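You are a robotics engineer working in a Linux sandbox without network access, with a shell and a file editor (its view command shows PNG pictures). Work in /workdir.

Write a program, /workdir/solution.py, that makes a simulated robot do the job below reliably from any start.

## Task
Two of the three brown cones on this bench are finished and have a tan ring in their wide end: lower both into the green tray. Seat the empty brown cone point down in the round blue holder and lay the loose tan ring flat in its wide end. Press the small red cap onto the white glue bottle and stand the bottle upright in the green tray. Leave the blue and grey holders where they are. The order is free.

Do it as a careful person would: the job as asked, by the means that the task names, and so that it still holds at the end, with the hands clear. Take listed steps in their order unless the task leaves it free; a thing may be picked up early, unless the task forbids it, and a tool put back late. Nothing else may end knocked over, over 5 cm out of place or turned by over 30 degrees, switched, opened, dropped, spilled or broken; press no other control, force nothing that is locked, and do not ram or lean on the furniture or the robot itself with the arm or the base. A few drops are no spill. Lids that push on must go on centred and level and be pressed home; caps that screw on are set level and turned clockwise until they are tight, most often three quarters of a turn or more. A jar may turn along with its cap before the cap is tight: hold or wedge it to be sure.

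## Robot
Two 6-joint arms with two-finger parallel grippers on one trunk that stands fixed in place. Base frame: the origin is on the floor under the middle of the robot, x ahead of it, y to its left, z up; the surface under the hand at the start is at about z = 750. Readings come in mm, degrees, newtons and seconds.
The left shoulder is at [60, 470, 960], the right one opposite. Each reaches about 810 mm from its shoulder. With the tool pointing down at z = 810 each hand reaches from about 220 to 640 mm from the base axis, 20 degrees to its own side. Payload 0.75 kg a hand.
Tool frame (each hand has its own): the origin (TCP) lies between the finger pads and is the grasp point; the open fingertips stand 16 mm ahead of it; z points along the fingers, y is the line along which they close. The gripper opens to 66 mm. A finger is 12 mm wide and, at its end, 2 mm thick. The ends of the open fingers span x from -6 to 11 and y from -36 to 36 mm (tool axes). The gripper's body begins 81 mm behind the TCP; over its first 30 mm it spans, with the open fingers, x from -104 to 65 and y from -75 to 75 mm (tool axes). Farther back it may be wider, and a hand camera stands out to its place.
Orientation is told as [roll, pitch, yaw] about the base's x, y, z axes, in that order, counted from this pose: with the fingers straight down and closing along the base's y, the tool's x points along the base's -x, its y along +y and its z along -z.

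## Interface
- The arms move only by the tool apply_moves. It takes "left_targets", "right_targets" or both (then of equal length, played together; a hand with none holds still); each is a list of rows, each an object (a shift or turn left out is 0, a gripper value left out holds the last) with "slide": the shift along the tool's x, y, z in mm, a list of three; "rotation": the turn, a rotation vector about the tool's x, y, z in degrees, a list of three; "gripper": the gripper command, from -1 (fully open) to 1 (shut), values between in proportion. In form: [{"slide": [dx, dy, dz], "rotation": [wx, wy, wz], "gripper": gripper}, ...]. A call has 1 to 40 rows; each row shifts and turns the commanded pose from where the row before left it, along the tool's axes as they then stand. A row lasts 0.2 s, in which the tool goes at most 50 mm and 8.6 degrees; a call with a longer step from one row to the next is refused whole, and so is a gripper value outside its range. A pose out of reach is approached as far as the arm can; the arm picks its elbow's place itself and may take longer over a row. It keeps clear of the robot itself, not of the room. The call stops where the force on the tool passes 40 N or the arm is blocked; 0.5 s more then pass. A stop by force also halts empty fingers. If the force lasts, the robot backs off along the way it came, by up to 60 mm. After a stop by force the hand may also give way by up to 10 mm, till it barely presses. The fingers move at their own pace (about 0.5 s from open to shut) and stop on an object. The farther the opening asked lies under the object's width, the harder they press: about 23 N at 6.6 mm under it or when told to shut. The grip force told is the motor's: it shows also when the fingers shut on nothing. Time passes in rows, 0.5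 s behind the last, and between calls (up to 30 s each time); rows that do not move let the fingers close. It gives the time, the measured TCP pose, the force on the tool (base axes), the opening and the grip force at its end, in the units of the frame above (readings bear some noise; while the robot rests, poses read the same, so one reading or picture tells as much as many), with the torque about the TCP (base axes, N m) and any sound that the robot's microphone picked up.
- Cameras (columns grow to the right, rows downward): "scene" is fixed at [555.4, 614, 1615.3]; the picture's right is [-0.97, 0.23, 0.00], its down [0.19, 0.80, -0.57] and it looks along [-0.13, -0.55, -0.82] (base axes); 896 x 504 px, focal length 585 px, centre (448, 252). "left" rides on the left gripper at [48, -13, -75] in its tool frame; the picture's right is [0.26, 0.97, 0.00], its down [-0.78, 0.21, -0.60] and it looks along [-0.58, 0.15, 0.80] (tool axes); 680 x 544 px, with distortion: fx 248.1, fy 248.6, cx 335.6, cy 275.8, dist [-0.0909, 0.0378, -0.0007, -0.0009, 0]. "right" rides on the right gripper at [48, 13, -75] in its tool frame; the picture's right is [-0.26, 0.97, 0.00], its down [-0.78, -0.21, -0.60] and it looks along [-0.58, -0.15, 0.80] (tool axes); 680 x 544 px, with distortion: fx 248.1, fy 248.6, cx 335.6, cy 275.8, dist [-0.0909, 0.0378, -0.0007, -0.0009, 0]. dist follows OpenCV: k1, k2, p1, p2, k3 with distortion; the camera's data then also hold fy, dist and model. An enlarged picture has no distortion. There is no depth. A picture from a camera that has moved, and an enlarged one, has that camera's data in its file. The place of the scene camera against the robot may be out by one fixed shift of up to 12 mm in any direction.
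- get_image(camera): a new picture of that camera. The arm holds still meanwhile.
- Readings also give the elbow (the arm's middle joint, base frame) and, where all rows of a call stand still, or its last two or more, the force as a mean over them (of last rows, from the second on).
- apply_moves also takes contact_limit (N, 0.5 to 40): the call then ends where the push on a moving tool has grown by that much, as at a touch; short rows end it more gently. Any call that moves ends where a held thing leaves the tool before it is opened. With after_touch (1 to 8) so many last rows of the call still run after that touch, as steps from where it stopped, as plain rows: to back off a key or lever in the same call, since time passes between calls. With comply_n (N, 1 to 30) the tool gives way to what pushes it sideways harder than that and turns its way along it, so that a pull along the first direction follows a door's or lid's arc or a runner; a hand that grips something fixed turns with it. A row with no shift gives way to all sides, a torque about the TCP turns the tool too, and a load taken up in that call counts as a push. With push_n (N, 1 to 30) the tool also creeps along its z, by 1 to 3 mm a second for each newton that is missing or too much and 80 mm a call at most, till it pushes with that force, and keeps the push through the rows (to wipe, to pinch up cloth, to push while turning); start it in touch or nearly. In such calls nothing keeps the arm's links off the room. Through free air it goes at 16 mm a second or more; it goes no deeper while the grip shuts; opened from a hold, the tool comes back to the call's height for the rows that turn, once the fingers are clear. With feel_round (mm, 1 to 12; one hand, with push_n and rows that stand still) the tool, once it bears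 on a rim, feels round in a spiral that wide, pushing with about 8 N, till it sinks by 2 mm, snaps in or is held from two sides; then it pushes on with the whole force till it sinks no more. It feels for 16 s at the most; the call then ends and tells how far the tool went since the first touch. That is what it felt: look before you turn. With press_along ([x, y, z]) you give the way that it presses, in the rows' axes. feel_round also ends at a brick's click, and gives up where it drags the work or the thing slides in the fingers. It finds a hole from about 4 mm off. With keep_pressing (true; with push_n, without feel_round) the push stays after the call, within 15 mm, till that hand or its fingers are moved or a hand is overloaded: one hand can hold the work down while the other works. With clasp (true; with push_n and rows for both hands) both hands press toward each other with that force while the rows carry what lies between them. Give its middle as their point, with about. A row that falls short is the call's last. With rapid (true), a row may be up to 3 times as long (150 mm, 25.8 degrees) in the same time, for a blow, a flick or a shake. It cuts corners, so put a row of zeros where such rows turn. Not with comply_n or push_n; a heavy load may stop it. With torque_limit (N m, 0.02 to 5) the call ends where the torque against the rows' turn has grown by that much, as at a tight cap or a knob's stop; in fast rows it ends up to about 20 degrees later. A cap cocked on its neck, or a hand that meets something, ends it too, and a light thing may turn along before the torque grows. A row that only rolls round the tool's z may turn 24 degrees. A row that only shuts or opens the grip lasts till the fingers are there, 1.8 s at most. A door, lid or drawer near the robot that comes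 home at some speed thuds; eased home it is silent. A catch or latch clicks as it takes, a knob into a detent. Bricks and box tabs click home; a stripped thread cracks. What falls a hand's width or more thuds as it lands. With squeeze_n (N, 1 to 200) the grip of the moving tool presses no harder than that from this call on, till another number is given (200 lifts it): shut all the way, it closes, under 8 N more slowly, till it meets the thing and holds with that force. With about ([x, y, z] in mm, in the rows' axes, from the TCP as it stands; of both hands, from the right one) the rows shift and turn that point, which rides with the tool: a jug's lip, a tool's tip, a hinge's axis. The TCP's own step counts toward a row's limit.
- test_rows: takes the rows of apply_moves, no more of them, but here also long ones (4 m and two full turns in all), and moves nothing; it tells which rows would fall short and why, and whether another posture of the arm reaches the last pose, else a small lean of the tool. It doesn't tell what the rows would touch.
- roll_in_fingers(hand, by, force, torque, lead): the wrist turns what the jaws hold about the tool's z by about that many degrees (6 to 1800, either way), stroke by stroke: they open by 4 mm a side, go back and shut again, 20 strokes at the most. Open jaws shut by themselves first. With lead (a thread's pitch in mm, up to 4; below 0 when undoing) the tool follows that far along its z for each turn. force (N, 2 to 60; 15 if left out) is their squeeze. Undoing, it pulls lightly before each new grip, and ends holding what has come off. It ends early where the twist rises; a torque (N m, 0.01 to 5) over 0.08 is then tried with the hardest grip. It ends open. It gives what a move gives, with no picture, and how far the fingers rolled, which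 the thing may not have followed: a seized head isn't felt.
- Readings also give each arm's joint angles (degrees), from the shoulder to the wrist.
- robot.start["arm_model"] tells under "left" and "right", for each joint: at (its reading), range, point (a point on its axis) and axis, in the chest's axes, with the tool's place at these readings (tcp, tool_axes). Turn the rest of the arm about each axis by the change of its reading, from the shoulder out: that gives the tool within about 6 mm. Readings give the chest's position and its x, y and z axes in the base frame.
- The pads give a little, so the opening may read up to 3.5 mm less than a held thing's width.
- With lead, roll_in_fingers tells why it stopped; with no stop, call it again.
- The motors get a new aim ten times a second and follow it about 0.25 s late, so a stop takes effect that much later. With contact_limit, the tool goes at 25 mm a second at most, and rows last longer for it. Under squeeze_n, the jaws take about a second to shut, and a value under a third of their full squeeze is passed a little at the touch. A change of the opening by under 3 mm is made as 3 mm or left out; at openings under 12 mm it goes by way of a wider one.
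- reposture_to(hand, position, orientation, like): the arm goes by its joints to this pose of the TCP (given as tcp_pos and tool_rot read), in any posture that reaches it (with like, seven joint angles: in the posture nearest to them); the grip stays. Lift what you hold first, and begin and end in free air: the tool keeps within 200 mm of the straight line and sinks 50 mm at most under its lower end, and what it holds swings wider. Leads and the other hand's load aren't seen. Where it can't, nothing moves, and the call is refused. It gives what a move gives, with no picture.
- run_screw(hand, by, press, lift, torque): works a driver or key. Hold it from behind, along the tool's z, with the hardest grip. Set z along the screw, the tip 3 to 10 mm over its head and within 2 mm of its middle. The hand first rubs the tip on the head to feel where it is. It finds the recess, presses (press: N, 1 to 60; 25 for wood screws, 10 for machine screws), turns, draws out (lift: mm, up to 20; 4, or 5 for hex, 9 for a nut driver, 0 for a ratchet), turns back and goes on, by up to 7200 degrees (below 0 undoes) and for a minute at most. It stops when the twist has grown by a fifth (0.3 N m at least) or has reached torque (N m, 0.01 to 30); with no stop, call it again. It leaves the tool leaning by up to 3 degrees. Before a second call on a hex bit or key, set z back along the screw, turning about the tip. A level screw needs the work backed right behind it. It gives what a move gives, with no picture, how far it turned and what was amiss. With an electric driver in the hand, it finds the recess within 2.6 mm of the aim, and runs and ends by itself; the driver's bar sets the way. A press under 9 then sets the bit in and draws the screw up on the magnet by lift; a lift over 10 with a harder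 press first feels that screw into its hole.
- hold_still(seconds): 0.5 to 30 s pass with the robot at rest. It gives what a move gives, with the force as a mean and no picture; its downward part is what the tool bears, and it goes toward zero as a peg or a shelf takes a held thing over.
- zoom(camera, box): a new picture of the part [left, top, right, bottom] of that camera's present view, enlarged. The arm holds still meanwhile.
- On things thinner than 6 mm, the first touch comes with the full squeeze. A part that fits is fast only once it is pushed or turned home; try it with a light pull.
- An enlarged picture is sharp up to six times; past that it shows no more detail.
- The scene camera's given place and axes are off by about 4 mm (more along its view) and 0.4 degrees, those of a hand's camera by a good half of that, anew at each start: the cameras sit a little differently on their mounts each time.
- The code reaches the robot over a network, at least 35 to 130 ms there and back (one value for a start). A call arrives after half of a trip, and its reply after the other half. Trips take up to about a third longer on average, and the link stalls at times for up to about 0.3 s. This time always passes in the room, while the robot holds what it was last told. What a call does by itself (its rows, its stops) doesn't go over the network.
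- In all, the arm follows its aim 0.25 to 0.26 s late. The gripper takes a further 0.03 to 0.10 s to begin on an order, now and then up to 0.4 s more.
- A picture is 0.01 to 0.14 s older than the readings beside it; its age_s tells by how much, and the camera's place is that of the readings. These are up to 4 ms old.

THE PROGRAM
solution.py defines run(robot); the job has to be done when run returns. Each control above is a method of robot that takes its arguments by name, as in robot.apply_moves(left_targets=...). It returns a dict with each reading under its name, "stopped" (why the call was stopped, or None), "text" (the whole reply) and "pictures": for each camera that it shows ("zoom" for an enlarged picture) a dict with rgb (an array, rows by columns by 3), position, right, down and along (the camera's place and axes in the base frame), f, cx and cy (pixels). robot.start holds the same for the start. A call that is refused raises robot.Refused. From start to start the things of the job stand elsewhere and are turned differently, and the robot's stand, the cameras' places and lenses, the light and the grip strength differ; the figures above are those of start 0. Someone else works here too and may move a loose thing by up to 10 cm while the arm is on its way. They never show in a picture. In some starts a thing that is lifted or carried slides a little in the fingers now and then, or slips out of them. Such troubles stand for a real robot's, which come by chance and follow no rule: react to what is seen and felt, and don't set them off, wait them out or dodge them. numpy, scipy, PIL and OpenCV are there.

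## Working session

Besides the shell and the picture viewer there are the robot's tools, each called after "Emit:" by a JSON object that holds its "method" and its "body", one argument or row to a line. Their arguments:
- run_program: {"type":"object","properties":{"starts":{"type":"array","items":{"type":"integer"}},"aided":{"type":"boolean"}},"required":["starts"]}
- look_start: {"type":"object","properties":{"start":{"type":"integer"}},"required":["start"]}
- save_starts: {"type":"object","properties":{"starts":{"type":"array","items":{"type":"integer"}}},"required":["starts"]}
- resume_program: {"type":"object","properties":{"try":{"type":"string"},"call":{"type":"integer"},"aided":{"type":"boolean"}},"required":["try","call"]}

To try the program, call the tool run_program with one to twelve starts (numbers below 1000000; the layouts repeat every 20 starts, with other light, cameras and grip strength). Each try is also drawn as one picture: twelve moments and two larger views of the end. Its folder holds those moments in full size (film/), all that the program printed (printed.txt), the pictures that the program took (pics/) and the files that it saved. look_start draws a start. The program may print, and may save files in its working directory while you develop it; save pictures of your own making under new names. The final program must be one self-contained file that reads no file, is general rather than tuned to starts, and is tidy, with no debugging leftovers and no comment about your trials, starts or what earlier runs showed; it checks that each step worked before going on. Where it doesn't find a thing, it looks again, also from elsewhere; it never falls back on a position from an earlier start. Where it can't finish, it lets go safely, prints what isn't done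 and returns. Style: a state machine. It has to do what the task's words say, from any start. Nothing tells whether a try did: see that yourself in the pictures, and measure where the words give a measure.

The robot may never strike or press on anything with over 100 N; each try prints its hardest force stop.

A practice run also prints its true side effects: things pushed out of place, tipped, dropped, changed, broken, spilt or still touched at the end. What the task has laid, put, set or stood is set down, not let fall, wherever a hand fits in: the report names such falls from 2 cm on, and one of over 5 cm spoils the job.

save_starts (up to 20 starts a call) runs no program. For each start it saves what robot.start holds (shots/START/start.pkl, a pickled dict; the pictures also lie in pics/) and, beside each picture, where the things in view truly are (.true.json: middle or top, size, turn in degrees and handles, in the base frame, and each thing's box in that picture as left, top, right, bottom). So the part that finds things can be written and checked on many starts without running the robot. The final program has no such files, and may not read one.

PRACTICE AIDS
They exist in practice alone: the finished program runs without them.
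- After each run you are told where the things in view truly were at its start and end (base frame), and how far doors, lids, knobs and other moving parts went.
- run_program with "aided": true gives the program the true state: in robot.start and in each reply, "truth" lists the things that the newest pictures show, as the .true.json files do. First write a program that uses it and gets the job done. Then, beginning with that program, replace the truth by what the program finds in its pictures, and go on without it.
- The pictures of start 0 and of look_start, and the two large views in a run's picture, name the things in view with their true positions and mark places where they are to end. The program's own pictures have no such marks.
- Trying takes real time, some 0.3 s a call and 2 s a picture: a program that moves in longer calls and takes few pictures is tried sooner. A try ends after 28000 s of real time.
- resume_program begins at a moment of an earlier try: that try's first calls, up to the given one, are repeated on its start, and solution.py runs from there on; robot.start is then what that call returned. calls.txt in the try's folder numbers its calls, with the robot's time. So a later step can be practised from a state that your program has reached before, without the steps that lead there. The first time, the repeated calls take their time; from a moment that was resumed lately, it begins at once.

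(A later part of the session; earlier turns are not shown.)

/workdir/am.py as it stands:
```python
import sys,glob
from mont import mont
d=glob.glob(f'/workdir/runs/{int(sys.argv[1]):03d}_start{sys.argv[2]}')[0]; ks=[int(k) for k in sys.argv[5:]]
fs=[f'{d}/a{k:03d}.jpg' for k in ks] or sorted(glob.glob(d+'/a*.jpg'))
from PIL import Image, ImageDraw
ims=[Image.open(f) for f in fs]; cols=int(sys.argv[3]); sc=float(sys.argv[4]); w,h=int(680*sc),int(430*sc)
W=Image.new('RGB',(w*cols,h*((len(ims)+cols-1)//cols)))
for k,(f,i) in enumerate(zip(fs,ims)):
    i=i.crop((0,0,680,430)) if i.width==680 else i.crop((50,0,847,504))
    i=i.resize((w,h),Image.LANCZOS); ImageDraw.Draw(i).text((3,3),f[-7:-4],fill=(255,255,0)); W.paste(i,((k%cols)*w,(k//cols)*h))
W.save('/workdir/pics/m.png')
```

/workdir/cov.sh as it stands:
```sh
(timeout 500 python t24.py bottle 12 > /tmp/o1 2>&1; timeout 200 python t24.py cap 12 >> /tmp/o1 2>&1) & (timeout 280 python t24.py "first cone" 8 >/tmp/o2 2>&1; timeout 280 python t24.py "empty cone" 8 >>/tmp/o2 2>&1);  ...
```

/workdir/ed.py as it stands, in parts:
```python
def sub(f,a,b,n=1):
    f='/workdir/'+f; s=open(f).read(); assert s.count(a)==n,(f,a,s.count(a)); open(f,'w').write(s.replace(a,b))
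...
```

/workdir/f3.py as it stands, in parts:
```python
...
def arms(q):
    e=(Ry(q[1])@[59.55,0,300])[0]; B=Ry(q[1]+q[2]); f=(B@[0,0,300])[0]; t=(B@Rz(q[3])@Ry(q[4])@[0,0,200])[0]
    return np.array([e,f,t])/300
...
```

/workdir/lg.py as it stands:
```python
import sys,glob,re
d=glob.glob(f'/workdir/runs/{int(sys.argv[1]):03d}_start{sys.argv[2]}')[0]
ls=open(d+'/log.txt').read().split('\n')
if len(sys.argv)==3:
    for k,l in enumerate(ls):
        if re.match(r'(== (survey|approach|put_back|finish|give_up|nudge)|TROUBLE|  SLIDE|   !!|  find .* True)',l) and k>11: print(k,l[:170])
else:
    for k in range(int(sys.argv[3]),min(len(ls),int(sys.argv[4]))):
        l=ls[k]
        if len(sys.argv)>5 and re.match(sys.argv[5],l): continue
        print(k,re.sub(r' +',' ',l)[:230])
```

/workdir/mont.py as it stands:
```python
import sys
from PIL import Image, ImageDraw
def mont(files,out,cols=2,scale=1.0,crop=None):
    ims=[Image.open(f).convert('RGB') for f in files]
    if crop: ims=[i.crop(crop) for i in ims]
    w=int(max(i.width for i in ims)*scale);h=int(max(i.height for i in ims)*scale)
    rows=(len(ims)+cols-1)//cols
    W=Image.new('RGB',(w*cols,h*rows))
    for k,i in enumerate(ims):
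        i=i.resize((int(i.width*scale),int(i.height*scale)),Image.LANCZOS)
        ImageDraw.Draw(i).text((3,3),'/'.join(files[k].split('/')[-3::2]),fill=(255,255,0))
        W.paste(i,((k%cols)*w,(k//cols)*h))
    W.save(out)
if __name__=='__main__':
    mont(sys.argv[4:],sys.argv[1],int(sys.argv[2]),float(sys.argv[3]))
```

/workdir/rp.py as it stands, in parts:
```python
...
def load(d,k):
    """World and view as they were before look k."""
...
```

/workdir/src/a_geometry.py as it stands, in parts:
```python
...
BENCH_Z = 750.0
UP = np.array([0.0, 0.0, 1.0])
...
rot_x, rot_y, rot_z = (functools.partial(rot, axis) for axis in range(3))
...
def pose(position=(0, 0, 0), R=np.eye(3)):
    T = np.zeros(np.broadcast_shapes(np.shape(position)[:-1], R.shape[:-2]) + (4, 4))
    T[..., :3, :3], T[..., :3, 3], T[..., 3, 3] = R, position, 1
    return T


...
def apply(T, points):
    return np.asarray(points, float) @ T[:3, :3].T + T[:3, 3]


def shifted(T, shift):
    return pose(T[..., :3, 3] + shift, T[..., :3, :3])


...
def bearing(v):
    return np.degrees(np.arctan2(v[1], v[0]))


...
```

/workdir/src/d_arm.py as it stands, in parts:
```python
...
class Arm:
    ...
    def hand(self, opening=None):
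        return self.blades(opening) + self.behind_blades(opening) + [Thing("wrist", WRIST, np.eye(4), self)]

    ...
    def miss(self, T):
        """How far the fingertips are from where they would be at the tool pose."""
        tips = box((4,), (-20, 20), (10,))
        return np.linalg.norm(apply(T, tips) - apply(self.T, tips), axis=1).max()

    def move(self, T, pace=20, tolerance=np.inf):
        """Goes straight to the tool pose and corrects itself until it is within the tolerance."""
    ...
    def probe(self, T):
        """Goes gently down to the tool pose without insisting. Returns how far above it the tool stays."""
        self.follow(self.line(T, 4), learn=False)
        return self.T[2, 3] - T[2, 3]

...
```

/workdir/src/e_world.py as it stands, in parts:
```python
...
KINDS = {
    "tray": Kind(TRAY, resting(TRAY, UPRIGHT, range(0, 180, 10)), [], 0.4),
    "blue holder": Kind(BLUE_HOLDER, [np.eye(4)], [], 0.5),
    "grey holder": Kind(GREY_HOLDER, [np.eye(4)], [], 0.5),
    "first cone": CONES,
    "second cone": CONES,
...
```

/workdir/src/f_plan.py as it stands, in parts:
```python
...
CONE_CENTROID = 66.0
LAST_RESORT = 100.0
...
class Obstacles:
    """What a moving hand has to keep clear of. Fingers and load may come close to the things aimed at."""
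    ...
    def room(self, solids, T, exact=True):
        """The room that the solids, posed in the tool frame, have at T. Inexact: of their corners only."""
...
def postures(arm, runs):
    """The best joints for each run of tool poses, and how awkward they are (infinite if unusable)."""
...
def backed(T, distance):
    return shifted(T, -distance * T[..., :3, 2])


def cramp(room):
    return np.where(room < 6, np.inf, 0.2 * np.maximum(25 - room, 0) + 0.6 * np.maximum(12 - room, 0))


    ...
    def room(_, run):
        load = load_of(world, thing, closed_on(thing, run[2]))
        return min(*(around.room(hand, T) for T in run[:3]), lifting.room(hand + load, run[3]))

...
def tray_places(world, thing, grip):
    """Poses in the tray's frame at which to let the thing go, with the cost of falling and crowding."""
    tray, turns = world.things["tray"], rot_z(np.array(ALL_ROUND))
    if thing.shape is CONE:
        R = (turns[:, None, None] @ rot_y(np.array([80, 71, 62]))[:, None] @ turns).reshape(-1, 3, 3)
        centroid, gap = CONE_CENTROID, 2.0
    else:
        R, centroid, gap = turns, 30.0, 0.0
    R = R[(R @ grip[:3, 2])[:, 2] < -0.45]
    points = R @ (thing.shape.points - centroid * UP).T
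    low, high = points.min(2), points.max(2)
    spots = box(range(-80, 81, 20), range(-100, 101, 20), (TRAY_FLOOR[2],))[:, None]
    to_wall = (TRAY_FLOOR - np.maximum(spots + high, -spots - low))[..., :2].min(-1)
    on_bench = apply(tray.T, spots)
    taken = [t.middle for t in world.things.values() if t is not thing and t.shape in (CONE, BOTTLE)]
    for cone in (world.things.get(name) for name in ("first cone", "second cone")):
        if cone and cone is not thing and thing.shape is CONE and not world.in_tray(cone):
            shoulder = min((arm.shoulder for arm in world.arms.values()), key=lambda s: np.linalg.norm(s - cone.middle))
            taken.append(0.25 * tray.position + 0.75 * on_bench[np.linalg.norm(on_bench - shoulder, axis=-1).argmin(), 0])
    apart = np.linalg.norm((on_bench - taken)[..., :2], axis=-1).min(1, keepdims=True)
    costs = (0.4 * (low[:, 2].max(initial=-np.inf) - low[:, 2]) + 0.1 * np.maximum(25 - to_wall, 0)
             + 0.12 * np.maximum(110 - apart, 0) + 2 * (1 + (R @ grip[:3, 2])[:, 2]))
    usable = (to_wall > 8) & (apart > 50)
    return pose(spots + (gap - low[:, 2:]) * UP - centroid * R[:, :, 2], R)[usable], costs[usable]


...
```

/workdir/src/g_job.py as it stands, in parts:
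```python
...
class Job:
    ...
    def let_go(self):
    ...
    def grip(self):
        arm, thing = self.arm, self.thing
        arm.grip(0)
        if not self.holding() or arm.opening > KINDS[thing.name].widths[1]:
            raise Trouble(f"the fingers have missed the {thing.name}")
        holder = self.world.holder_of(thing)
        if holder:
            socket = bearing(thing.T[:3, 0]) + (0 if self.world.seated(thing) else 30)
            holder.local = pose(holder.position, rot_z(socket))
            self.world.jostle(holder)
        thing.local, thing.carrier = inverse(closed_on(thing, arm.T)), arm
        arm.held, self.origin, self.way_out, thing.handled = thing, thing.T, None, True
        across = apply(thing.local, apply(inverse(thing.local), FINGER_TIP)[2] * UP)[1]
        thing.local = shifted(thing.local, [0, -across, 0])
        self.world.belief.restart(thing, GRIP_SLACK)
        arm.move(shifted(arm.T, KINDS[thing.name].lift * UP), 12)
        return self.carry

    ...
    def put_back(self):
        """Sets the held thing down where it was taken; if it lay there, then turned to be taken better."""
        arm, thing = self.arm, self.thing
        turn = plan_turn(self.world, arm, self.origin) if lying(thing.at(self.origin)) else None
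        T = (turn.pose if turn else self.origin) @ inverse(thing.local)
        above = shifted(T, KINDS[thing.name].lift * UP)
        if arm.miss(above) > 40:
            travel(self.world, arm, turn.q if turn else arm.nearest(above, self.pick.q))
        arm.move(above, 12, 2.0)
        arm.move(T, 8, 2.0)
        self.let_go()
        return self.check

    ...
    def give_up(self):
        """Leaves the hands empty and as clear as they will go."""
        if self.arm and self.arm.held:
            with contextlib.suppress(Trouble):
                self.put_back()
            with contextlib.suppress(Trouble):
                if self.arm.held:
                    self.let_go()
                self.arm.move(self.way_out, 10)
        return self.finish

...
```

```bash
cd /workdir && python am.py 19 1281 3 0.62 29 30 32 33 34 35
```

```text
(no output)
```

View /workdir/pics/m.png

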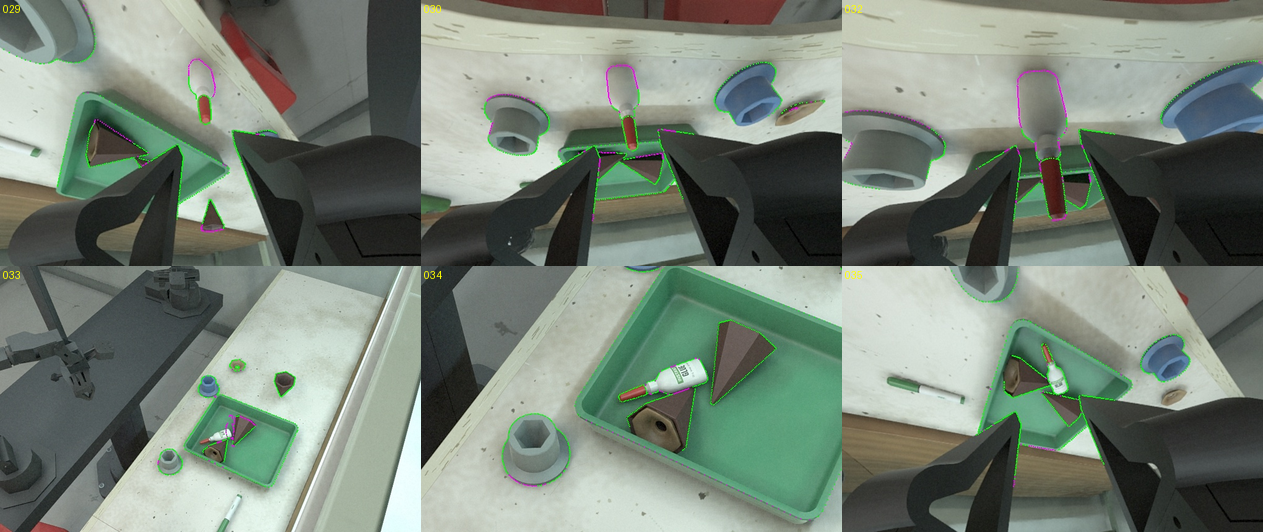

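```bash
cd /workdir && python lg.py 19 1281 36 60 '     errors' | cut -c1-200; python am.py 19 1281 3 0.62 9 10 15 16 17 18
```

```text
37 == grip first cone call 21 t 47.7 real 76
38  grip 0 -> 54.2 32.9
39  move [367.5 163.1 882.4] calls 23..23 miss 2.3 [-1.3 0.7 -1.6 0.3 0.2 -0.1] F [-0.3 0.3 -2.8]
40 == carry first cone call 23 t 52.1 real 83
41  look 7 left 0.5s tray 0.2 0.88 e[11 2 0] t0/0 | blue 0.4 0.97 | cap 0.3 0.98 | bott 0.5 0.58 | firs 0.8 0.95 e[12 3 -2] t0/0 
43  way first cone left 5.4 [ -45. 50. 54. 14. 49. -125.]
44 == lower first cone call 27 t 64.1 real 102
45  look 8 left 0.3s tray 0.1 0.95 e[11 2 0] t0/0 | empt 0.6 1.00 | firs 0.8 0.98 e[12 3 0] t71/72 
47  move [555.9 38.8 854.9] calls 29..29 miss 1.7 [ 1.4 0.7 0.3 -0.1 -0.1 0.3] F [ 14.6 -14.4 1.5]
48  move [555.9 38.8 804.9] calls 30..30 miss 2.6 [-0.8 -1.3 -2. 0.1 0.2 0.1] F [-2.1 0.8 -2.4]
49  look 9 left 0.1s tray 0.2 1.00 e[11 2 0] t0/0 | empt 0.2 1.00 | firs 0.8 0.97 e[11 3 0] t70/71 
51  move [556. 38.8 789.7] calls 32..36 miss 0.9 [-0.5 0. -0.7 -0. 0.1 -0. ] F [-3.1 2.7 -2.2]
52 == release first cone call 36 t 76.6 real 126
53  grip 66.0 -> 65.9 0.1
54 == check first cone call 37 t 77.7 real 128
55  move [522.7 54.4 854.7] calls 38..38 miss 4.0 [ 0.1 2.3 -3.1 0.4 0.2 -0. ] F [-9.3 10.1 -4.7]
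56  look 10 left 0.1s tray 0.3 1.00 e[11 2 0] t0/0 | empt 0.8 0.79 | firs 1.0 0.97 e[12 3 -1] t71/71 
58 == choose first cone call 39 t 80.7 real 132
59  way second cone right 12.7 [ 5. 26. 121. -105. -63. 35.]
```

View /workdir/pics/m.png

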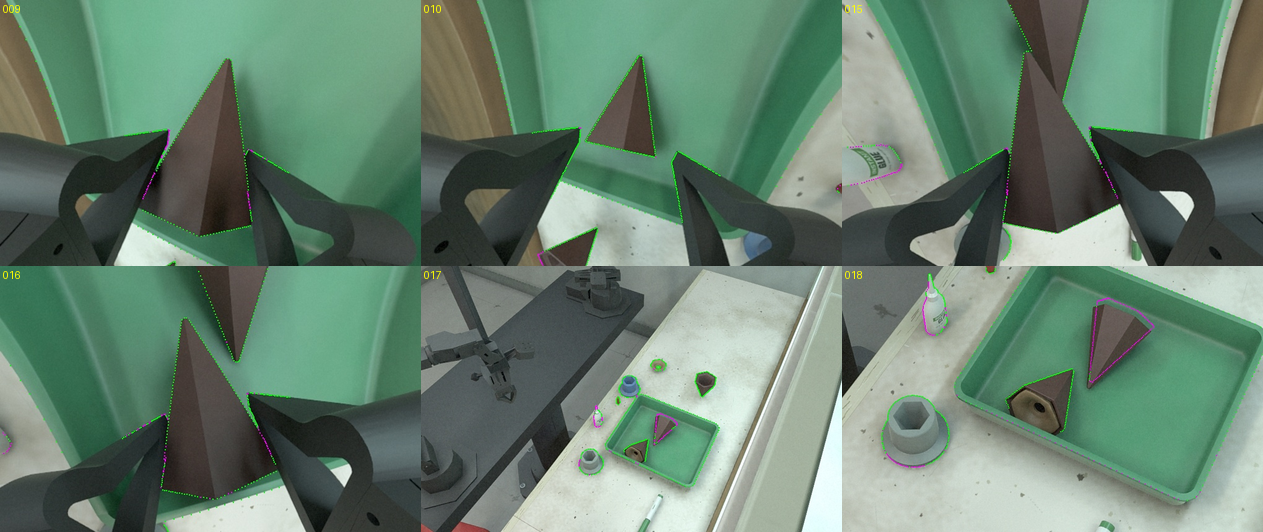

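```bash
cd /workdir && cat > tt.py <<'E'
import sys,glob,pickle
d=glob.glob(f'/workdir/runs/{int(sys.argv[1]):03d}_start{sys.argv[2]}')[0]
last={}
for f in sorted(glob.glob(d+'/s*.pkl')):
    st=pickle.load(open(f,'rb')); out=[]
    for x in st['truth'] or []:
        if 'centre' in x and any(k in x['name'] for k in sys.argv[3:]):
            v=[round(c) for c in x['centre']]+[round(x['tilt'])]
            key=x['name']+str(v)
            if key not in last: out.append('%s %s'%(x['name'][:12],v))
            last[key]=1
    if out: print(f[-7:-4],' | '.join(out))
E
python tt.py 19 1281 tray finished | head -30
```

```text
001 finished con [355, 148, 804, 0] | green packin [570, -2, 775, 0] | finished con [400, -192, 804, 0]
007 finished con [354, 149, 863, 0]
008 finished con [549, 22, 842, 72]
009 finished con [550, 20, 787, 71]
010 finished con [550, 21, 772, 71]
014 finished con [400, -193, 864, 0]
015 finished con [510, -48, 853, 80]
016 finished con [508, -47, 796, 80]
017 finished con [551, 11, 772, 71] | green packin [571, -12, 775, 0] | finished con [520, -69, 772, 71]
033 finished con [552, 15, 772, 71]
039 finished con [552, 14, 772, 71] | green packin [571, -15, 775, 0] | finished con [521, -74, 828, 71]
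040 finished con [577, -59, 843, 71]
041 finished con [576, -60, 790, 70]
042 finished con [551, 13, 772, 71] | green packin [570, -15, 775, 0] | finished con [585, -62, 772, 71]
046 finished con [558, 13, 772, 71]
```

```bash
cd /workdir && for f in runs/01[0-9]_*/log.txt; do awk -v f=$f '/^==/{s=$2" "$3" "$4} /!!.*left the tool/{print f, s, $2, $6,$7}' $f; done; grep -c "== release" runs/01[0-9]_*/log.txt | awk -F: '{s+=$2} END{print s}'; for f in runs/01[0-9]_*/log.txt; do awk -v f=$f '/^==/{s=$2" "$3" "$4} /SLIDE/{print f, s, $0}' $f; done | cut -c1-150
```

```text
runs/010_start0/log.txt carry ring call 141 row 17
runs/014_start12/log.txt lower second cone 61 row 6
runs/014_start12/log.txt lower ring call 176 row 5
runs/017_start1108/log.txt carry first cone 31 row 23
runs/017_start1129/log.txt carry bottle call 57 row 6
runs/019_start1281/log.txt lower second cone 62 row 6
272
runs/010_start0/log.txt lower bottle call   SLIDE [16.7  0.  18.5] [-1.9 -5.8  1.4]
runs/010_start1/log.txt lower first cone   SLIDE [-3.9  0.6  0.3] [0.1 1.4 2.5]
runs/010_start1/log.txt lower empty cone   SLIDE [-1.4 -0.5  0.1] [-1.6  0.5 -2.4]
runs/010_start2/log.txt carry bottle call   SLIDE [-2.1 -0.4  2. ] [-0.5  1.7 -2.4]
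runs/012_start0/log.txt lower first cone   SLIDE [-1.  -0.7 -0. ] [-1.1  0.2 -2.6]
runs/012_start3/log.txt lower ring call   SLIDE [-2.8 -0.1  6.9] [ 0.2  0.7 -0.5]
runs/012_start4/log.txt lower ring call   SLIDE [16.9  0.  21.2] [ 1.9 -2.2  0.5]
runs/012_start4/log.txt carry ring call   SLIDE [ 9.2 -0.  13.7] [-0.  -0.9 -0.2]
runs/013_start0/log.txt carry bottle call   SLIDE [-1.5  0.1  3.6] [ 0.2 -2.3 -0.3]
runs/013_start3/log.txt lower cap call   SLIDE [0.9 0.  2.9] [ 0.5 -7.5 -0.2]
runs/013_start6/log.txt lower empty cone   SLIDE [-3.5 -0.9  0.5] [-1.9  1.3 -4.4]
runs/014_start12/log.txt lower empty cone   SLIDE [-3.1 -1.2  0.7] [-2.7  1.1 -5.2]
runs/014_start18/log.txt carry first cone   SLIDE [-9.3  0.4  0.4] [-1.5  4.5  1.5]
runs/014_start18/log.txt lower second cone   SLIDE [-2.6 -0.8  0.2] [-0.4  1.  -2.9]
runs/014_start19/log.txt lower first cone   SLIDE [-5.5 -0.3 -9.3] [ 1.1  6.9 -4.8]
runs/014_start19/log.txt carry first cone   SLIDE [ 1.2 -1.   8.6] [-2.1 -0.9 -1.4]
runs/014_start19/log.txt lower second cone   SLIDE [-4.6  1.4  1.3] [0.3 4.4 5.4]
runs/014_start19/log.txt carry bottle call   SLIDE [11.5 -0.4 19. ] [ 0.4 -0.3  0.9]
runs/015_start25/log.txt carry bottle call   SLIDE [-0.3 -0.4  0.9] [ 0.9 -3.  -1.2]
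runs/015_start39/log.txt lower empty cone   SLIDE [-0.7 -0.4 10. ] [-0.4  0.8 -2.9]
runs/017_start1045/log.txt carry first cone   SLIDE [-8. -0.  1.] [-0.2  5.2 -0.2]
runs/017_start1129/log.txt carry bottle call   SLIDE [15.3  0.3 30.8] [  0.6 -11.8  -0.2]
runs/018_start1108/log.txt lower first cone   SLIDE [-4.8 -0.1  1. ] [ 3.  15.9  0.2]
runs/018_start1150/log.txt carry bottle call   SLIDE [ 8.6 -0.2 16.3] [ 0.2 -1.2 -0.8]
runs/018_start1195/log.txt lower empty cone   SLIDE [-5.4  0.9 -0.8] [0.3 3.9 4.5]
runs/019_start1087/log.txt carry first cone   SLIDE [13.7 -1.3 15. ] [-1.4 -1.6 -3.6]
runs/019_start1264/log.txt lower first cone   SLIDE [-5.  -1.3  0.2] [ 0.9  1.8 -3.7]
runs/019_start1264/log.txt lower empty cone   SLIDE [-2.3  0.5 -5.3] [-0.3  0.1  4.9]
runs/019_start1264/log.txt lower empty cone   SLIDE [1.4 0.4 5.1] [ 2.1 -0.1  1. ]
runs/019_start1296/log.txt carry bottle call   SLIDE [-5.5 -0.1  8.7] [-3.5 -1.1 -2. ]
runs/019_start1302/log.txt carry empty cone   SLIDE [23.5 -0.1  0.2] [ 0.2 10.3  0. ]
```

```bash
cd /workdir && python lg.py 14 12 70 100 | cut -c1-200; python tt.py 14 12 tray finished | head -12; python lg.py 19 1281 72 86 | grep errors
```

```text
70  move [ 335.8 -135.5 864.7] calls 45..45 miss 1.2 [-0.6 -0.4 -0.8 0.2 0.1 -0.2] F [-1.7 -1. -0.7]
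71  move [ 365.3 -152.1 841.3] calls 46..47 miss 1.9 [-0.8 1.7 0.4 0.2 0. 0. ] F [ 1.5 5.1 -1.3]
72  look 14 right 0.1s tray 0.2 0.88 e[-1 3 0] t0/0 | grey 0.8 0.64 | seco 0.6 0.88 e[-1 1 -2] t0/0 
73  errors [ 2. 0.9 -0.8 -4.5 0.1 1.1 -1.9 0.8 -0.3] in tool [10.4 -1. 55. ] axis [-82. -0. -57.] doubt 0.9
74  move [ 389.5 -165.3 822.2] calls 49..51 miss 0.7 [0.3 0.5 0.3 0.1 0.1 0.1] F [-1.6 -4.3 -0.3]
75  look 15 right 0.1s tray 0.2 0.67 e[-1 3 0] t0/0 | grey 0.7 0.69 | seco 0.6 0.93 e[-1 2 -2] t0/0 
76  errors [ 1.9 0.9 -0.7 -4.6 0.1 1. -1.9 1.2 -0.1] in tool [10.7 -0.3 20.2] axis [-82. 0. -57.] doubt 0.7
77 == grip second cone call 52 t 113.0 real 192
78  grip 0 -> 54.7 32.6
79  move [ 390. -165.2 882.7] calls 54..54 miss 1.7 [-0.3 -0.7 -1.4 -0.2 0.3 -0.5] F [-1.4 -0.8 -3.1]
80 == carry second cone call 54 t 117.5 real 199
81  look 16 right 0.2s tray 0.3 0.98 e[-1 2 0] t0/0 | grey 0.4 0.90 | seco 0.8 0.90 e[-1 2 -2] t1/3 
82  errors [ 1.9 0.8 -0.5 -4.3 -0.2 1.2 -1.1 1.6 0.7] in tool [ 8.7 -0.1 19.3] axis [-83. 0. -55.] doubt 1.1
83  way second cone right 9.3 [ 39. 43. 66. 18. 46. 117.]
84 == lower second cone call 56 t 126.2 real 214
85  look 17 right 0.2s tray 0.2 1.00 e[-2 2 0] t0/0 | grey 0.2 0.89 | bott 0.5 0.82 | cap 0.6 1.00 | firs 0.6 0.97 | seco 0.7 0.95 e[-1 3 0] t80/81 
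86  errors [ 1.8 0.7 -0.7 -4.4 -0.3 0.9 -1.4 1.5 0.6] in tool [ 8.6 -0.1 19.2] axis [-84. -0. -55.] doubt 1.0
87  move [505.7 -38.2 864.3] calls 58..58 miss 2.9 [-0.8 -1.2 -2.3 -0.2 0.3 0.1] F [-10.5 -8.4 -3.8]
88  move [505.7 -38.2 814.3] calls 59..59 miss 1.3 [-0.8 -0.8 -0.5 -0.4 0.2 0.2] F [-5.6 -4. -0.8]
89  look 18 right 0.2s tray 0.1 1.00 e[-2 3 0] t0/0 | grey 0.1 0.76 | firs 0.5 0.90 | seco 0.8 0.94 e[-2 3 0] t79/80 
90  errors [ 1.7 0.7 -0.7 -4.4 -0.3 0.9 -1.4 1.5 0.5] in tool [ 8.6 -0.1 19. ] axis [-83. 0. -55.] doubt 1.0
91  !! 61 apply_moves stopped in row 6 (right hand): the held thing left the tool; the commanded pose is now the measured one stopped in row 6 (right hand): the held thing left the tool; the commanded
92 TROUBLE stopped: stopped in row 6 (right hand): the held thing left the tool; the commanded pose is now the measured one
93 == recover second cone call 61 t 132.8 real 230
94  grip 0 -> 0.0 26.2
95  grip 66.0 -> 65.8 0.1
96  grip 66.0 -> 65.8 0.1
97  move [505.7 -38.2 864.3] calls 65..65 miss 1.4 [ 0.1 -0.6 -1.1 -0.2 -0.1 0.1] F [-10.1 -8.2 -1.1]
98 == survey second cone call 65 t 138.9 real 237
99  look 19 scene 0.2s tray 0.9 0.22 e[-5 14 -1] t0/0 | blue 1.0 0.99 | grey 0.8 0.76 | ring 1.0 0.88 | bott 1.0 0.58 | cap 1.0 0.93 | firs 0.8 0.29 | seco 1.0 0.86 e[-2 5 -1] t71/71 | empt 1.0 0.90 
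001 finished con [355, 168, 804, 0] | green packin [570, 18, 775, 0] | finished con [400, -172, 804, 0]
009 finished con [353, 169, 862, 0]
010 finished con [550, 45, 835, 71]
011 finished con [551, 41, 790, 72]
012 finished con [552, 41, 772, 71]
016 finished con [400, -173, 864, 3]
017 finished con [510, -27, 854, 81]
018 finished con [510, -27, 800, 80]
019 finished con [554, 33, 772, 71] | green packin [573, 8, 775, 0] | finished con [520, -48, 772, 71]
75  errors [-0.8 -0.1 -0.2 2.2 -0.9 2.2 4. 2. -1.6] in tool [12.6 -0. 20.8] axis [-88. -0. -48.] doubt 1.6
79  errors [-0.9 -0.2 -0.2 2.1 -0.7 2.3 4.5 2.5 -1.3] in tool [12.6 0. 20.7] axis [-88. -1. -47.] doubt 1.2
83  errors [-0.9 -0.2 -0.2 2.1 -0.7 2.3 4.3 2.3 -1.2] in tool [12.5 -0. 20.5] axis [-88. -0. -48.] doubt 1.0
```

```bash
cd /workdir && cat t22.py rp.py; python t22.py runs/019_start1283 bottle 2>&1 | tail; python t22.py runs/019_start1289 bottle 2>&1 | tail;  grep -n "==\|TROUBLE\|FAULT\|!!\|SLIDE\|way " runs/019_start1283/log.txt | tail -12 | cut -c1-160; grep -n "==\|TROUBLE\|FAULT\|!!\|SLIDE\|way " runs/019_start1289/log.txt | tail -12 | cut -c1-160
```

```text
from rp import *
d=sys.argv[1]; name=sys.argv[2]; host={'bottle':'tray','cap':'bottle','empty cone':'blue holder','ring':'empty cone'}.get(name,'tray')
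k=int(sys.argv[3]) if len(sys.argv)>3 else len(glob.glob(d+'/s*.pkl')); w,v,st=load(d,k); t=w.things[name]
print(t.middle,t.T[:3,2],t.trust,errors(w,st).get(name))
for a in w.arms.values():
    ps=list(itertools.islice(picks(w,a,t),12)); print(a.side,len(ps))
    for p in ps:
        pl=plan_place(w,a,t,w.things[host],closed_on(t,t.T@p.pose))
        print('  %.1f'%p.cost,p.q.round(),'rel dip %.0f'%np.degrees(np.arctan2(-p.pose[2,2],-p.pose[2,0])),'world',(t.T@p.pose)[:3,2],pl and '%.1f'%pl.cost)
from lib import *
import types,copy
class FakeRobot:
    Refused=Exception
    def __init__(s): s.start=pickle.load(open('/workdir/shots/0/start.pkl','rb'))
_W={}
def whites(d):
    if d not in _W:
        _W[d]={c:bench_colour(np.ascontiguousarray(cv2.imread(f'{d}/pics/000_{c}.png')[...,::-1])) for c in ('scene','left','right')}
    return _W[d]
_BASE=[]
def load(d,k):
    """World and view as they were before look k."""
    st=pickle.load(open(f'{d}/s{k:03d}.pkl','rb'))
    if not _BASE: _BASE.append(FakeRobot())
    w=World.__new__(World); w.robot=_BASE[0]; w.belief=Belief(); w.things={}; w.sounds=[]; w.viewpoints=set()
    w.arms={h:Arm(w.robot,h,Belief(),w.sounds) for h in ('left','right')}
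    w.scene=Body(st['scene']); w.white=whites(d)
    for h,a in w.arms.items():
        x=st['arms'][h]; a.belief=w.belief; a.q=x['q']; a.errors=x['errors']; a.opening=x['opening']; a.T=a.true(a.q); a.camera.local=x['camera']
    for n,x in st['things'].items():
        t=w.things[n]=Thing(n,KINDS[n].shape,x['local']); t.witnesses=dict(x.get('wit') or {}) or x.get('wit') or {'a':x.get('trust',0),'b':x.get('trust',0)}
    def ref(r): return None if r is None else w.scene if r[0]=='scene' else w.arms[r[1]].camera if r[0]=='camera' else w.arms[r[1]] if r[0]=='arm' else w.things[r[1]]
    for n,x in st['things'].items(): w.things[n].carrier=ref(x['carrier'])
    for h,a in w.arms.items(): a.held=w.things.get(st['arms'][h]['held'])
    w.belief.covariance=st['cov']; w.belief.spans={ref(o):slice(a,b) for o,a,b in st['spans']}
    pic=dict(st['meta']); pic['rgb']=np.ascontiguousarray(cv2.imread(f'{d}/s{k:03d}.png')[...,::-1])
    return w,w.view(st['cam'],pic),st
TN={'brown':('finished cone','brown cone'),'tan':('tan ring',),'red':('glue bottle cap',),'white':('glue bottle',),'green':('green packing tray',),'blue':('cone holder',),'grey':('cone holder',)}
def errors(w,st):
    """error of each thing against the truth, less the common offset"""
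    e={}
    for n,t in w.things.items():
        c=[x for x in st['truth'] or [] if x['name'] in TN[t.shape.colour] and 'centre' in x]
        if c:
            x=min(c,key=lambda x:np.linalg.norm(t.middle-x['centre'])); e[n]=t.middle-x['centre']
    if not e: return e
    good=[v for v in e.values() if np.linalg.norm(v)<25]
    m=np.median(good,axis=0) if good else 0
    return {n:v-m for n,v in e.items()}
def looks(pattern):
    for d in sorted(sum((glob.glob('/workdir/runs/'+p) for p in pattern.split(',')),[])):
        for f in sorted(glob.glob(d+'/s[0-9]*.pkl')): yield d,int(f[-7:-4])
def advance(w,d,k):
    """The view of look k, with the arms moved on but the belief kept."""
    st=pickle.load(open(f'{d}/s{k:03d}.pkl','rb'))
    for h,a in w.arms.items():
        x=st['arms'][h]; a.take_pose(a.read(x['q']),x['q']); a.opening=x['opening']
    pic=dict(st['meta']); pic['rgb']=np.ascontiguousarray(cv2.imread(f'{d}/s{k:03d}.png')[...,::-1])
    return w.view(st['cam'],pic),st
[ 559.15 -176.85  764.94] [-0.46 -0.89 -0.  ] 3.1174153672746163 [-0.6  -0.05  0.4 ]
left 0
right 0
[523.68 -31.   764.85] [-0.45 -0.89 -0.01] 2.346477553014863 [-0.24 -1.29  1.27]
left 0
right 0
145:   way bottle right 4.7 [ 50.  30.  84. -20.  85. 131.]
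146:== approach bottle call 104 t 197.0 real 306
156:== grip bottle call 111 t 210.2 real 326
161:FAULT ('bottle', 'mid')
162:   !! 119 apply_moves None heard: thud thud
165:== recover bottle call 120 t 231.3 real 354
169:== survey bottle call 123 t 234.4 real 358
180:== choose bottle call 130 t 252.8 real 388
181:== review bottle call 130 t 252.8 real 388
186:== survey bottle call 135 t 263.6 real 404
188:== choose bottle call 137 t 266.9 real 409
189:== finish bottle call 137 t 266.9 real 409
152:== approach first cone call 102 t 202.7 real 337
162:== grip first cone call 111 t 220.5 real 359
165:== carry first cone call 113 t 224.7 real 366
168:   way first cone right 15.7 [ 42.  55.  48. -24.  41. -44.]
169:== lower first cone call 117 t 234.4 real 383
177:== release first cone call 122 t 241.4 real 397
179:== check first cone call 123 t 242.6 real 399
183:== choose first cone call 125 t 245.6 real 404
184:== review first cone call 125 t 245.6 real 404
189:== survey first cone call 130 t 258.1 real 423
191:== choose first cone call 132 t 261.5 real 428
192:== finish first cone call 132 t 261.5 real 428
```

```bash
cd /workdir && python lg.py 19 1289 | cut -c1-170; python lg.py 19 1289 120 153 '     errors' | cut -c1-200; cat > t25.py <<'E'
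from rp import *
d=sys.argv[1]; name=sys.argv[2]
k=int(sys.argv[3]) if len(sys.argv)>3 else len(glob.glob(d+'/s*.pkl')); w,v,st=load(d,k); thing=w.things[name]
for n,t in w.things.items(): print(n,t.middle,t.T[:3,2])
kind=KINDS[name]
for arm in w.arms.values():
    frame = pose(apply(thing.T, kind.waist * UP), rot_z(bearing(thing.T[:3, 2])))
    T, costs = map(np.array, zip(*kind.lying)); T=frame@T
    runs = np.stack([backed(T, kind.standoff), backed(T, kind.standoff / 2), T, shifted(T, kind.lift * UP)], 1)
    q,aw=postures(arm,runs); around=Obstacles(w,arm,[thing]); hand=arm.hand(kind.opening)
    ok=np.flatnonzero(aw+costs<np.inf); print(arm.side,len(ok),'of',len(T))
    res=[]
    for i in ok:
        r=[min(float(around.room([s],X)) for X in runs[i][:3]) for s in hand]; res.append((min(r),np.round(r),T[i][:3,2].round(2)))
    for x in sorted(res,key=lambda x:-x[0])[:5]: print(x)
E
python t25.py runs/019_start1283 bottle;python t25.py runs/019_start1289 bottle
```

```text
27 == approach second cone call 10 t 27.3 real 49
61 == approach cap call 35 t 75.2 real 124
79   find bottle True 0.3s 0.66 [379.5 -20.1 804. ]  e[2 9 0] t0/0
82 TROUBLE the bottle has moved
105    !! 71 apply_moves None heard: snap snap
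116 == approach bottle call 75 t 141.9 real 233
138 == survey bottle call 97 t 185.2 real 297
141   find bottle True 10.2s 0.81 [523.6 -29.4 765. ]  e[ 2 10  1] t90/91
151 == approach first cone call 102 t 202.7 real 337
188 == survey first cone call 130 t 258.1 real 423
191 == finish first cone call 132 t 261.5 real 428
120  move [362.3 -28.2 859.4] calls 79..80 miss 0.5 [ 0.3 0.1 0.1 0.1 -0. -0.3] F [5.4 9.9 0.3]
121  look 22 right 0.1s tray 0.5 0.93 e[3 9 1] t0/0 | blue 0.7 0.99 | grey 0.2 0.77 | cap 1.0 0.97 | bott 0.7 0.73 e[2 9 0] t0/0 | empt 1.0 0.49 | seco 0.1 0.04 
123  move [377.9 -21.3 830.1] calls 82..86 miss 1.0 [ 0.6 -0.4 -0.5 0. -0.1 -0.5] F [ 5.1 10.3 -1.1]
124  look 23 right 0.1s tray 0.2 0.89 e[3 9 1] t0/0 | blue 0.6 0.98 | cap 1.0 0.91 | bott 0.7 0.69 e[3 9 0] t0/0 | empt 0.9 0.61 
126 == grip bottle call 87 t 162.4 real 263
127  grip 0 -> 15.2 28.6
128  move [378.1 -22. 869.1] calls 89..89 miss 0.6 [ 0.2 -0.3 0.4 0.1 0. -0.4] F [ 1.7 2.6 -0.5]
129  move [378.2 -22.3 930. ] calls 90..90 miss 0.6 [ 0.5 0.1 -0.2 0. 0. -0.1] F [4.3 6.8 1.8]
130  move [561.9 -23.1 874.3] calls 92..92 miss 4.8 [ 1.5 0.1 4.3 -0.1 -0.8 0.1] F [8.5 6.9 0.5]
131 FAULT ('bottle', 'mid')
132  grip 42 -> 41.9 0.1
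133  grip 0 -> 0.0 22.8
134 == recover bottle call 94 t 181.5 real 293
135  grip 0 -> 0.0 23.0
136  grip 42 -> 41.9 0.2
137  grip 42 -> 41.9 0.1
138 == survey bottle call 97 t 185.2 real 297
139  look 24 scene 0.3s tray 1.0 0.92 e[3 9 0] t0/0 | blue 0.6 0.98 | grey 1.0 0.96 | ring 1.0 0.81 | cap 0.9 0.00 | bott 0.7 0.26 e[44 30 44] t0/91 | empt 1.0 0.99 | seco 0.9 0.99 | firs 0.7 0.97 
140  find cap False 0.0s
141  find bottle True 10.2s 0.81 [523.6 -29.4 765. ] e[ 2 10 1] t90/91
142  look 25 scene 0.3s tray 0.8 0.96 e[3 9 0] t0/0 | blue 0.6 1.00 | grey 1.0 0.86 | ring 1.0 0.76 | cap 1.0 0.96 | bott 0.8 0.75 e[2 8 1] t90/91 | seco 0.9 0.97 | empt 1.0 0.99 | firs 0.2 0.99 
143  find cap False 0.0s
144  find bottle False 4.6s
145  look 26 right 0.2s tray 0.9 0.90 e[3 9 0] t0/0 | blue 0.8 0.98 | grey 0.2 0.98 | ring 0.2 0.65 | cap 0.8 0.96 | bott 0.8 0.92 e[2 8 1] t90/91 | seco 1.0 0.87 | empt 0.5 0.98 | firs 0.7 1.00 
147  find cap False 0.0s
148  find bottle False 0.0s
149 == choose bottle call 102 t 202.7 real 335
150  way first cone right 18.5 [ 39. 37. 98. -88. -46. 54.]
151 == approach first cone call 102 t 202.7 real 337
152  grip 66.0 -> 65.7 0.0
tray [ 615.93 -136.4   775.28] [-0. -0.  1.]
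blue holder [402.15  14.82 775.54] [-0. -0.  1.]
grey holder [ 445.75 -325.8   775.36] [-0. -0.  1.]
ring [380.65 229.21 757.47] [-0. -0.  1.]
cap [ 540.69 -212.92  764.9 ] [-0.45 -0.89 -0.  ]
bottle [ 559.15 -176.85  764.94] [-0.46 -0.89 -0.  ]
second cone [ 596.28 -181.47  771.14] [-0.01 -0.95  0.32]
first cone [ 591.59 -101.06  770.96] [-0.91  0.25  0.32]
empty cone [493.24 136.13 798.94] [-0.  0.  1.]
left 0 of 182
right 83 of 182
(1.635679592609904, array([ 3., 14.,  2.,  9.,  2., 30.]), array([ 0.48,  0.15, -0.87]))
(0.24458660585233183, array([14.,  0., 16.,  3., 26., 11.]), array([ 0.33,  0.1 , -0.94]))
(0.10283922434776649, array([ 0., 15.,  6., 20., 14., 29.]), array([ 0.33,  0.1 , -0.94]))
(-2.021789376090238, array([-2., 15.,  0., 17., 26., 24.]), array([ 0.17,  0.05, -0.98]))
(-2.0217893760902896, array([15., -2., 25.,  2., 26., 24.]), array([ 0.17,  0.05, -0.98]))
tray [622.2  -82.77 775.3 ] [-0. -0.  1.]
blue holder [406.98  67.04 775.08] [ 0. -0.  1.]
grey holder [ 452.4  -272.65  775.37] [-0.  0.  1.]
ring [516.86 246.61 757.63] [0.01 0.   1.  ]
cap [505.62 -67.27 763.92] [-0.44 -0.9  -0.02]
bottle [523.68 -31.   764.85] [-0.45 -0.89 -0.01]
second cone [ 599.85 -106.79  771.52] [ 0.25 -0.91  0.32]
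empty cone [635.82 104.5  799.16] [-0. -0.  1.]
first cone [633.98 -54.18 771.48] [-0.36  0.88  0.32]
left 6 of 182
(-7.725123435634146, array([-1., 14., -8.,  3., -3., 21.]), array([ 0.2 , -0.61, -0.77]))
(-9.320487944765887, array([14., -1.,  2., -9., 13., -9.]), array([ 0.2 , -0.61, -0.77]))
(-16.06252123227432, array([ -1.,   8.,  -8.,  -7., -16.,  10.]), array([ 0.24, -0.73, -0.64]))
(-18.700698589302988, array([  0.,  -2., -13.,  -8.,  -1., -19.]), array([ 0.27, -0.82, -0.5 ]))
(-19.257762600276124, array([ 11.,  -1.,  -8.,  -8.,   6., -19.]), array([ 0.24, -0.73, -0.64]))
right 53 of 182
(3.643639310394226, array([15.,  5., 16.,  4., 29., 30.]), array([ 0.16,  0.06, -0.98]))
(1.2601881173047218, array([11.,  3.,  9.,  1., 18., 30.]), array([ 0.32,  0.11, -0.94]))
(0.6345623775674545, array([ 1., 14.,  1., 15., 26., 11.]), array([ 0.29,  0.19, -0.94]))
(-0.21166919297206732, array([ 3., 12., -0.,  8., 27., 18.]), array([ 0.32,  0.11, -0.94]))
(-1.1896805117513622, array([15., -1., 30.,  3., 24., 30.]), array([ 0.08,  0.16, -0.98]))
```

```bash
cd /workdir && cat > e1.py <<'E'
from ed import *
sub('src/f_plan.py','centroid, gap = CONE_CENTROID, 2.0','centroid, gap = CONE_CENTROID, 5.0')
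sub('src/f_plan.py','''    return np.where(room < 6, np.inf, 0.2 * np.maximum(25 - room, 0) + 0.6 * np.maximum(12 - room, 0))''',
'''    return np.interp(room, (0, 6, 12, 25), (LAST_RESORT, 7.4, 2.6, 0), left=np.inf)''')
sub('src/g_job.py','if arm.miss(above) > 40:','if turn or arm.miss(above) > 40:')
sub('src/g_job.py','''        if self.arm and self.arm.held:
            with contextlib.suppress(Trouble):
                self.put_back()
            with contextlib.suppress(Trouble):
                if self.arm.held:
                    self.let_go()
                self.arm.move(self.way_out, 10)
        return self.finish''','''        arm, thing = self.arm, self.thing
        if arm and arm.held:
            with contextlib.suppress(Trouble):
                self.put_back()
            if arm.held:
                with contextlib.suppress(Trouble):
                    arm.probe(shifted(arm.T, (BENCH_Z - apply(thing.T, thing.shape.points)[:, 2].min()) * UP))
            with contextlib.suppress(Trouble):
                if arm.held:
                    self.let_go()
                arm.move(self.way_out, 10)
        return self.finish''')
E
cat ed.py; python e1.py && python build.py 2400 dev_log.py && cat lib.py | head -20 && python t22.py runs/019_start1283 bottle 2>&1 | tail -8; python t22.py runs/019_start1289 bottle 2>&1 | tail -8; time bash cov.sh
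```

```text
def sub(f,a,b,n=1):
    f='/workdir/'+f; s=open(f).read(); assert s.count(a)==n,(f,a,s.count(a)); open(f,'w').write(s.replace(a,b))
def cut(f,a,b,new):
    f='/workdir/'+f; s=open(f).read(); i=s.index(a); j=s.index(b,i) if b else len(s); open(f,'w').write(s[:i]+new+s[j:])
2003 lines
import os
os.environ['OPENBLAS_NUM_THREADS']='1'; os.environ['OMP_NUM_THREADS']='1'
import glob,json,pickle,time,sys
for _f in sorted(glob.glob('/workdir/src/[a-y]_*.py')):
    exec(compile(open(_f).read(),_f,'exec'))
np.set_printoptions(precision=2,suppress=True,linewidth=190)
def loadpic(p):
    c=json.load(open(p+'.json')); c['rgb']=np.ascontiguousarray(cv2.imread(p+'.png')[...,::-1]); return c
def draw(view,things,others=(),s=1):
    im=cv2.resize((255*(view.rgb/255.)**0.7).astype(np.uint8),None,fx=s,fy=s,interpolation=cv2.INTER_CUBIC)
    for t in things:
        o=Outline(view,t,list(things)+list(others)+view.blinds)
        if o.count<1: continue
        off,w=o.measure(4)
        for uv,d,ww in zip(o.uv,off,w):
            col=(0,255,0) if ww>0.4 and abs(d)<1.5 else (255,0,255)
            x,y=np.round((uv+0.5)*s-0.5).astype(int); im[max(y,0):y+2,max(x,0):x+2]=col
    return im
def truth_things(s):
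    th={}
[ 559.15 -176.85  764.94] [-0.46 -0.89 -0.  ] 3.1174153672746163 [-0.6  -0.05  0.4 ]
left 0
right 3
  109.5 [  31.   28.  100.  -12.   25. -147.] rel dip 30 world [ 0.48  0.15 -0.87] 5.5
  111.9 [29. 33. 85. -0. 44. 20.] rel dip 160 world [ 0.33  0.1  -0.94] None
  112.8 [  29.   32.   87.   -1.   43. -159.] rel dip 20 world [ 0.33  0.1  -0.94] None
[523.68 -31.   764.85] [-0.45 -0.89 -0.01] 2.346477553014863 [-0.24 -1.29  1.27]
left 0
right 3
  62.1 [  46.   52.   49.   -7.   70. -152.] rel dip 9 world [ 0.16  0.06 -0.98] None
  96.3 [  48.   42.   70.  -14.   50. -144.] rel dip 19 world [ 0.32  0.11 -0.94] None
  103.5 [45. 42. 70. -7. 48. 14.] rel dip 161 world [ 0.29  0.19 -0.94] None
BBBBT_ BBBT_B BBBBBB BBBBBB BBTBBT BBT_B. BBBBTB BB__BB TBBBBT BTBBBB __TBBB 
 bottle bench [0.98 0.98] tray [0.59 0.59] 0.25757575757575757 27.465208292007446
BBBB.B BBBBBB BBBBBB BB.BBB BBBBBB BBBTBB BBBBBB BBBBBB BBBBBB BBBBBB BBBBBB BB.BBB 
 cap bench [0.96 0.96] tray [1. 1.] 0.013888888888888888 19.616011381149292
_TTTTT T_TTTT TT_TT_ TTTTT_ __T._T _TT_T_ ___T__ T_TTTT 
 first cone bench [0. 0.] tray [0.64 0.64] 0.9791666666666666 46.46497082710266

 empty cone bench [0.79 0.79] tray [nan nan] 0.0 6.4479079246521
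real	0m53.586s
user	1m39.698s
sys	0m1.001s
```

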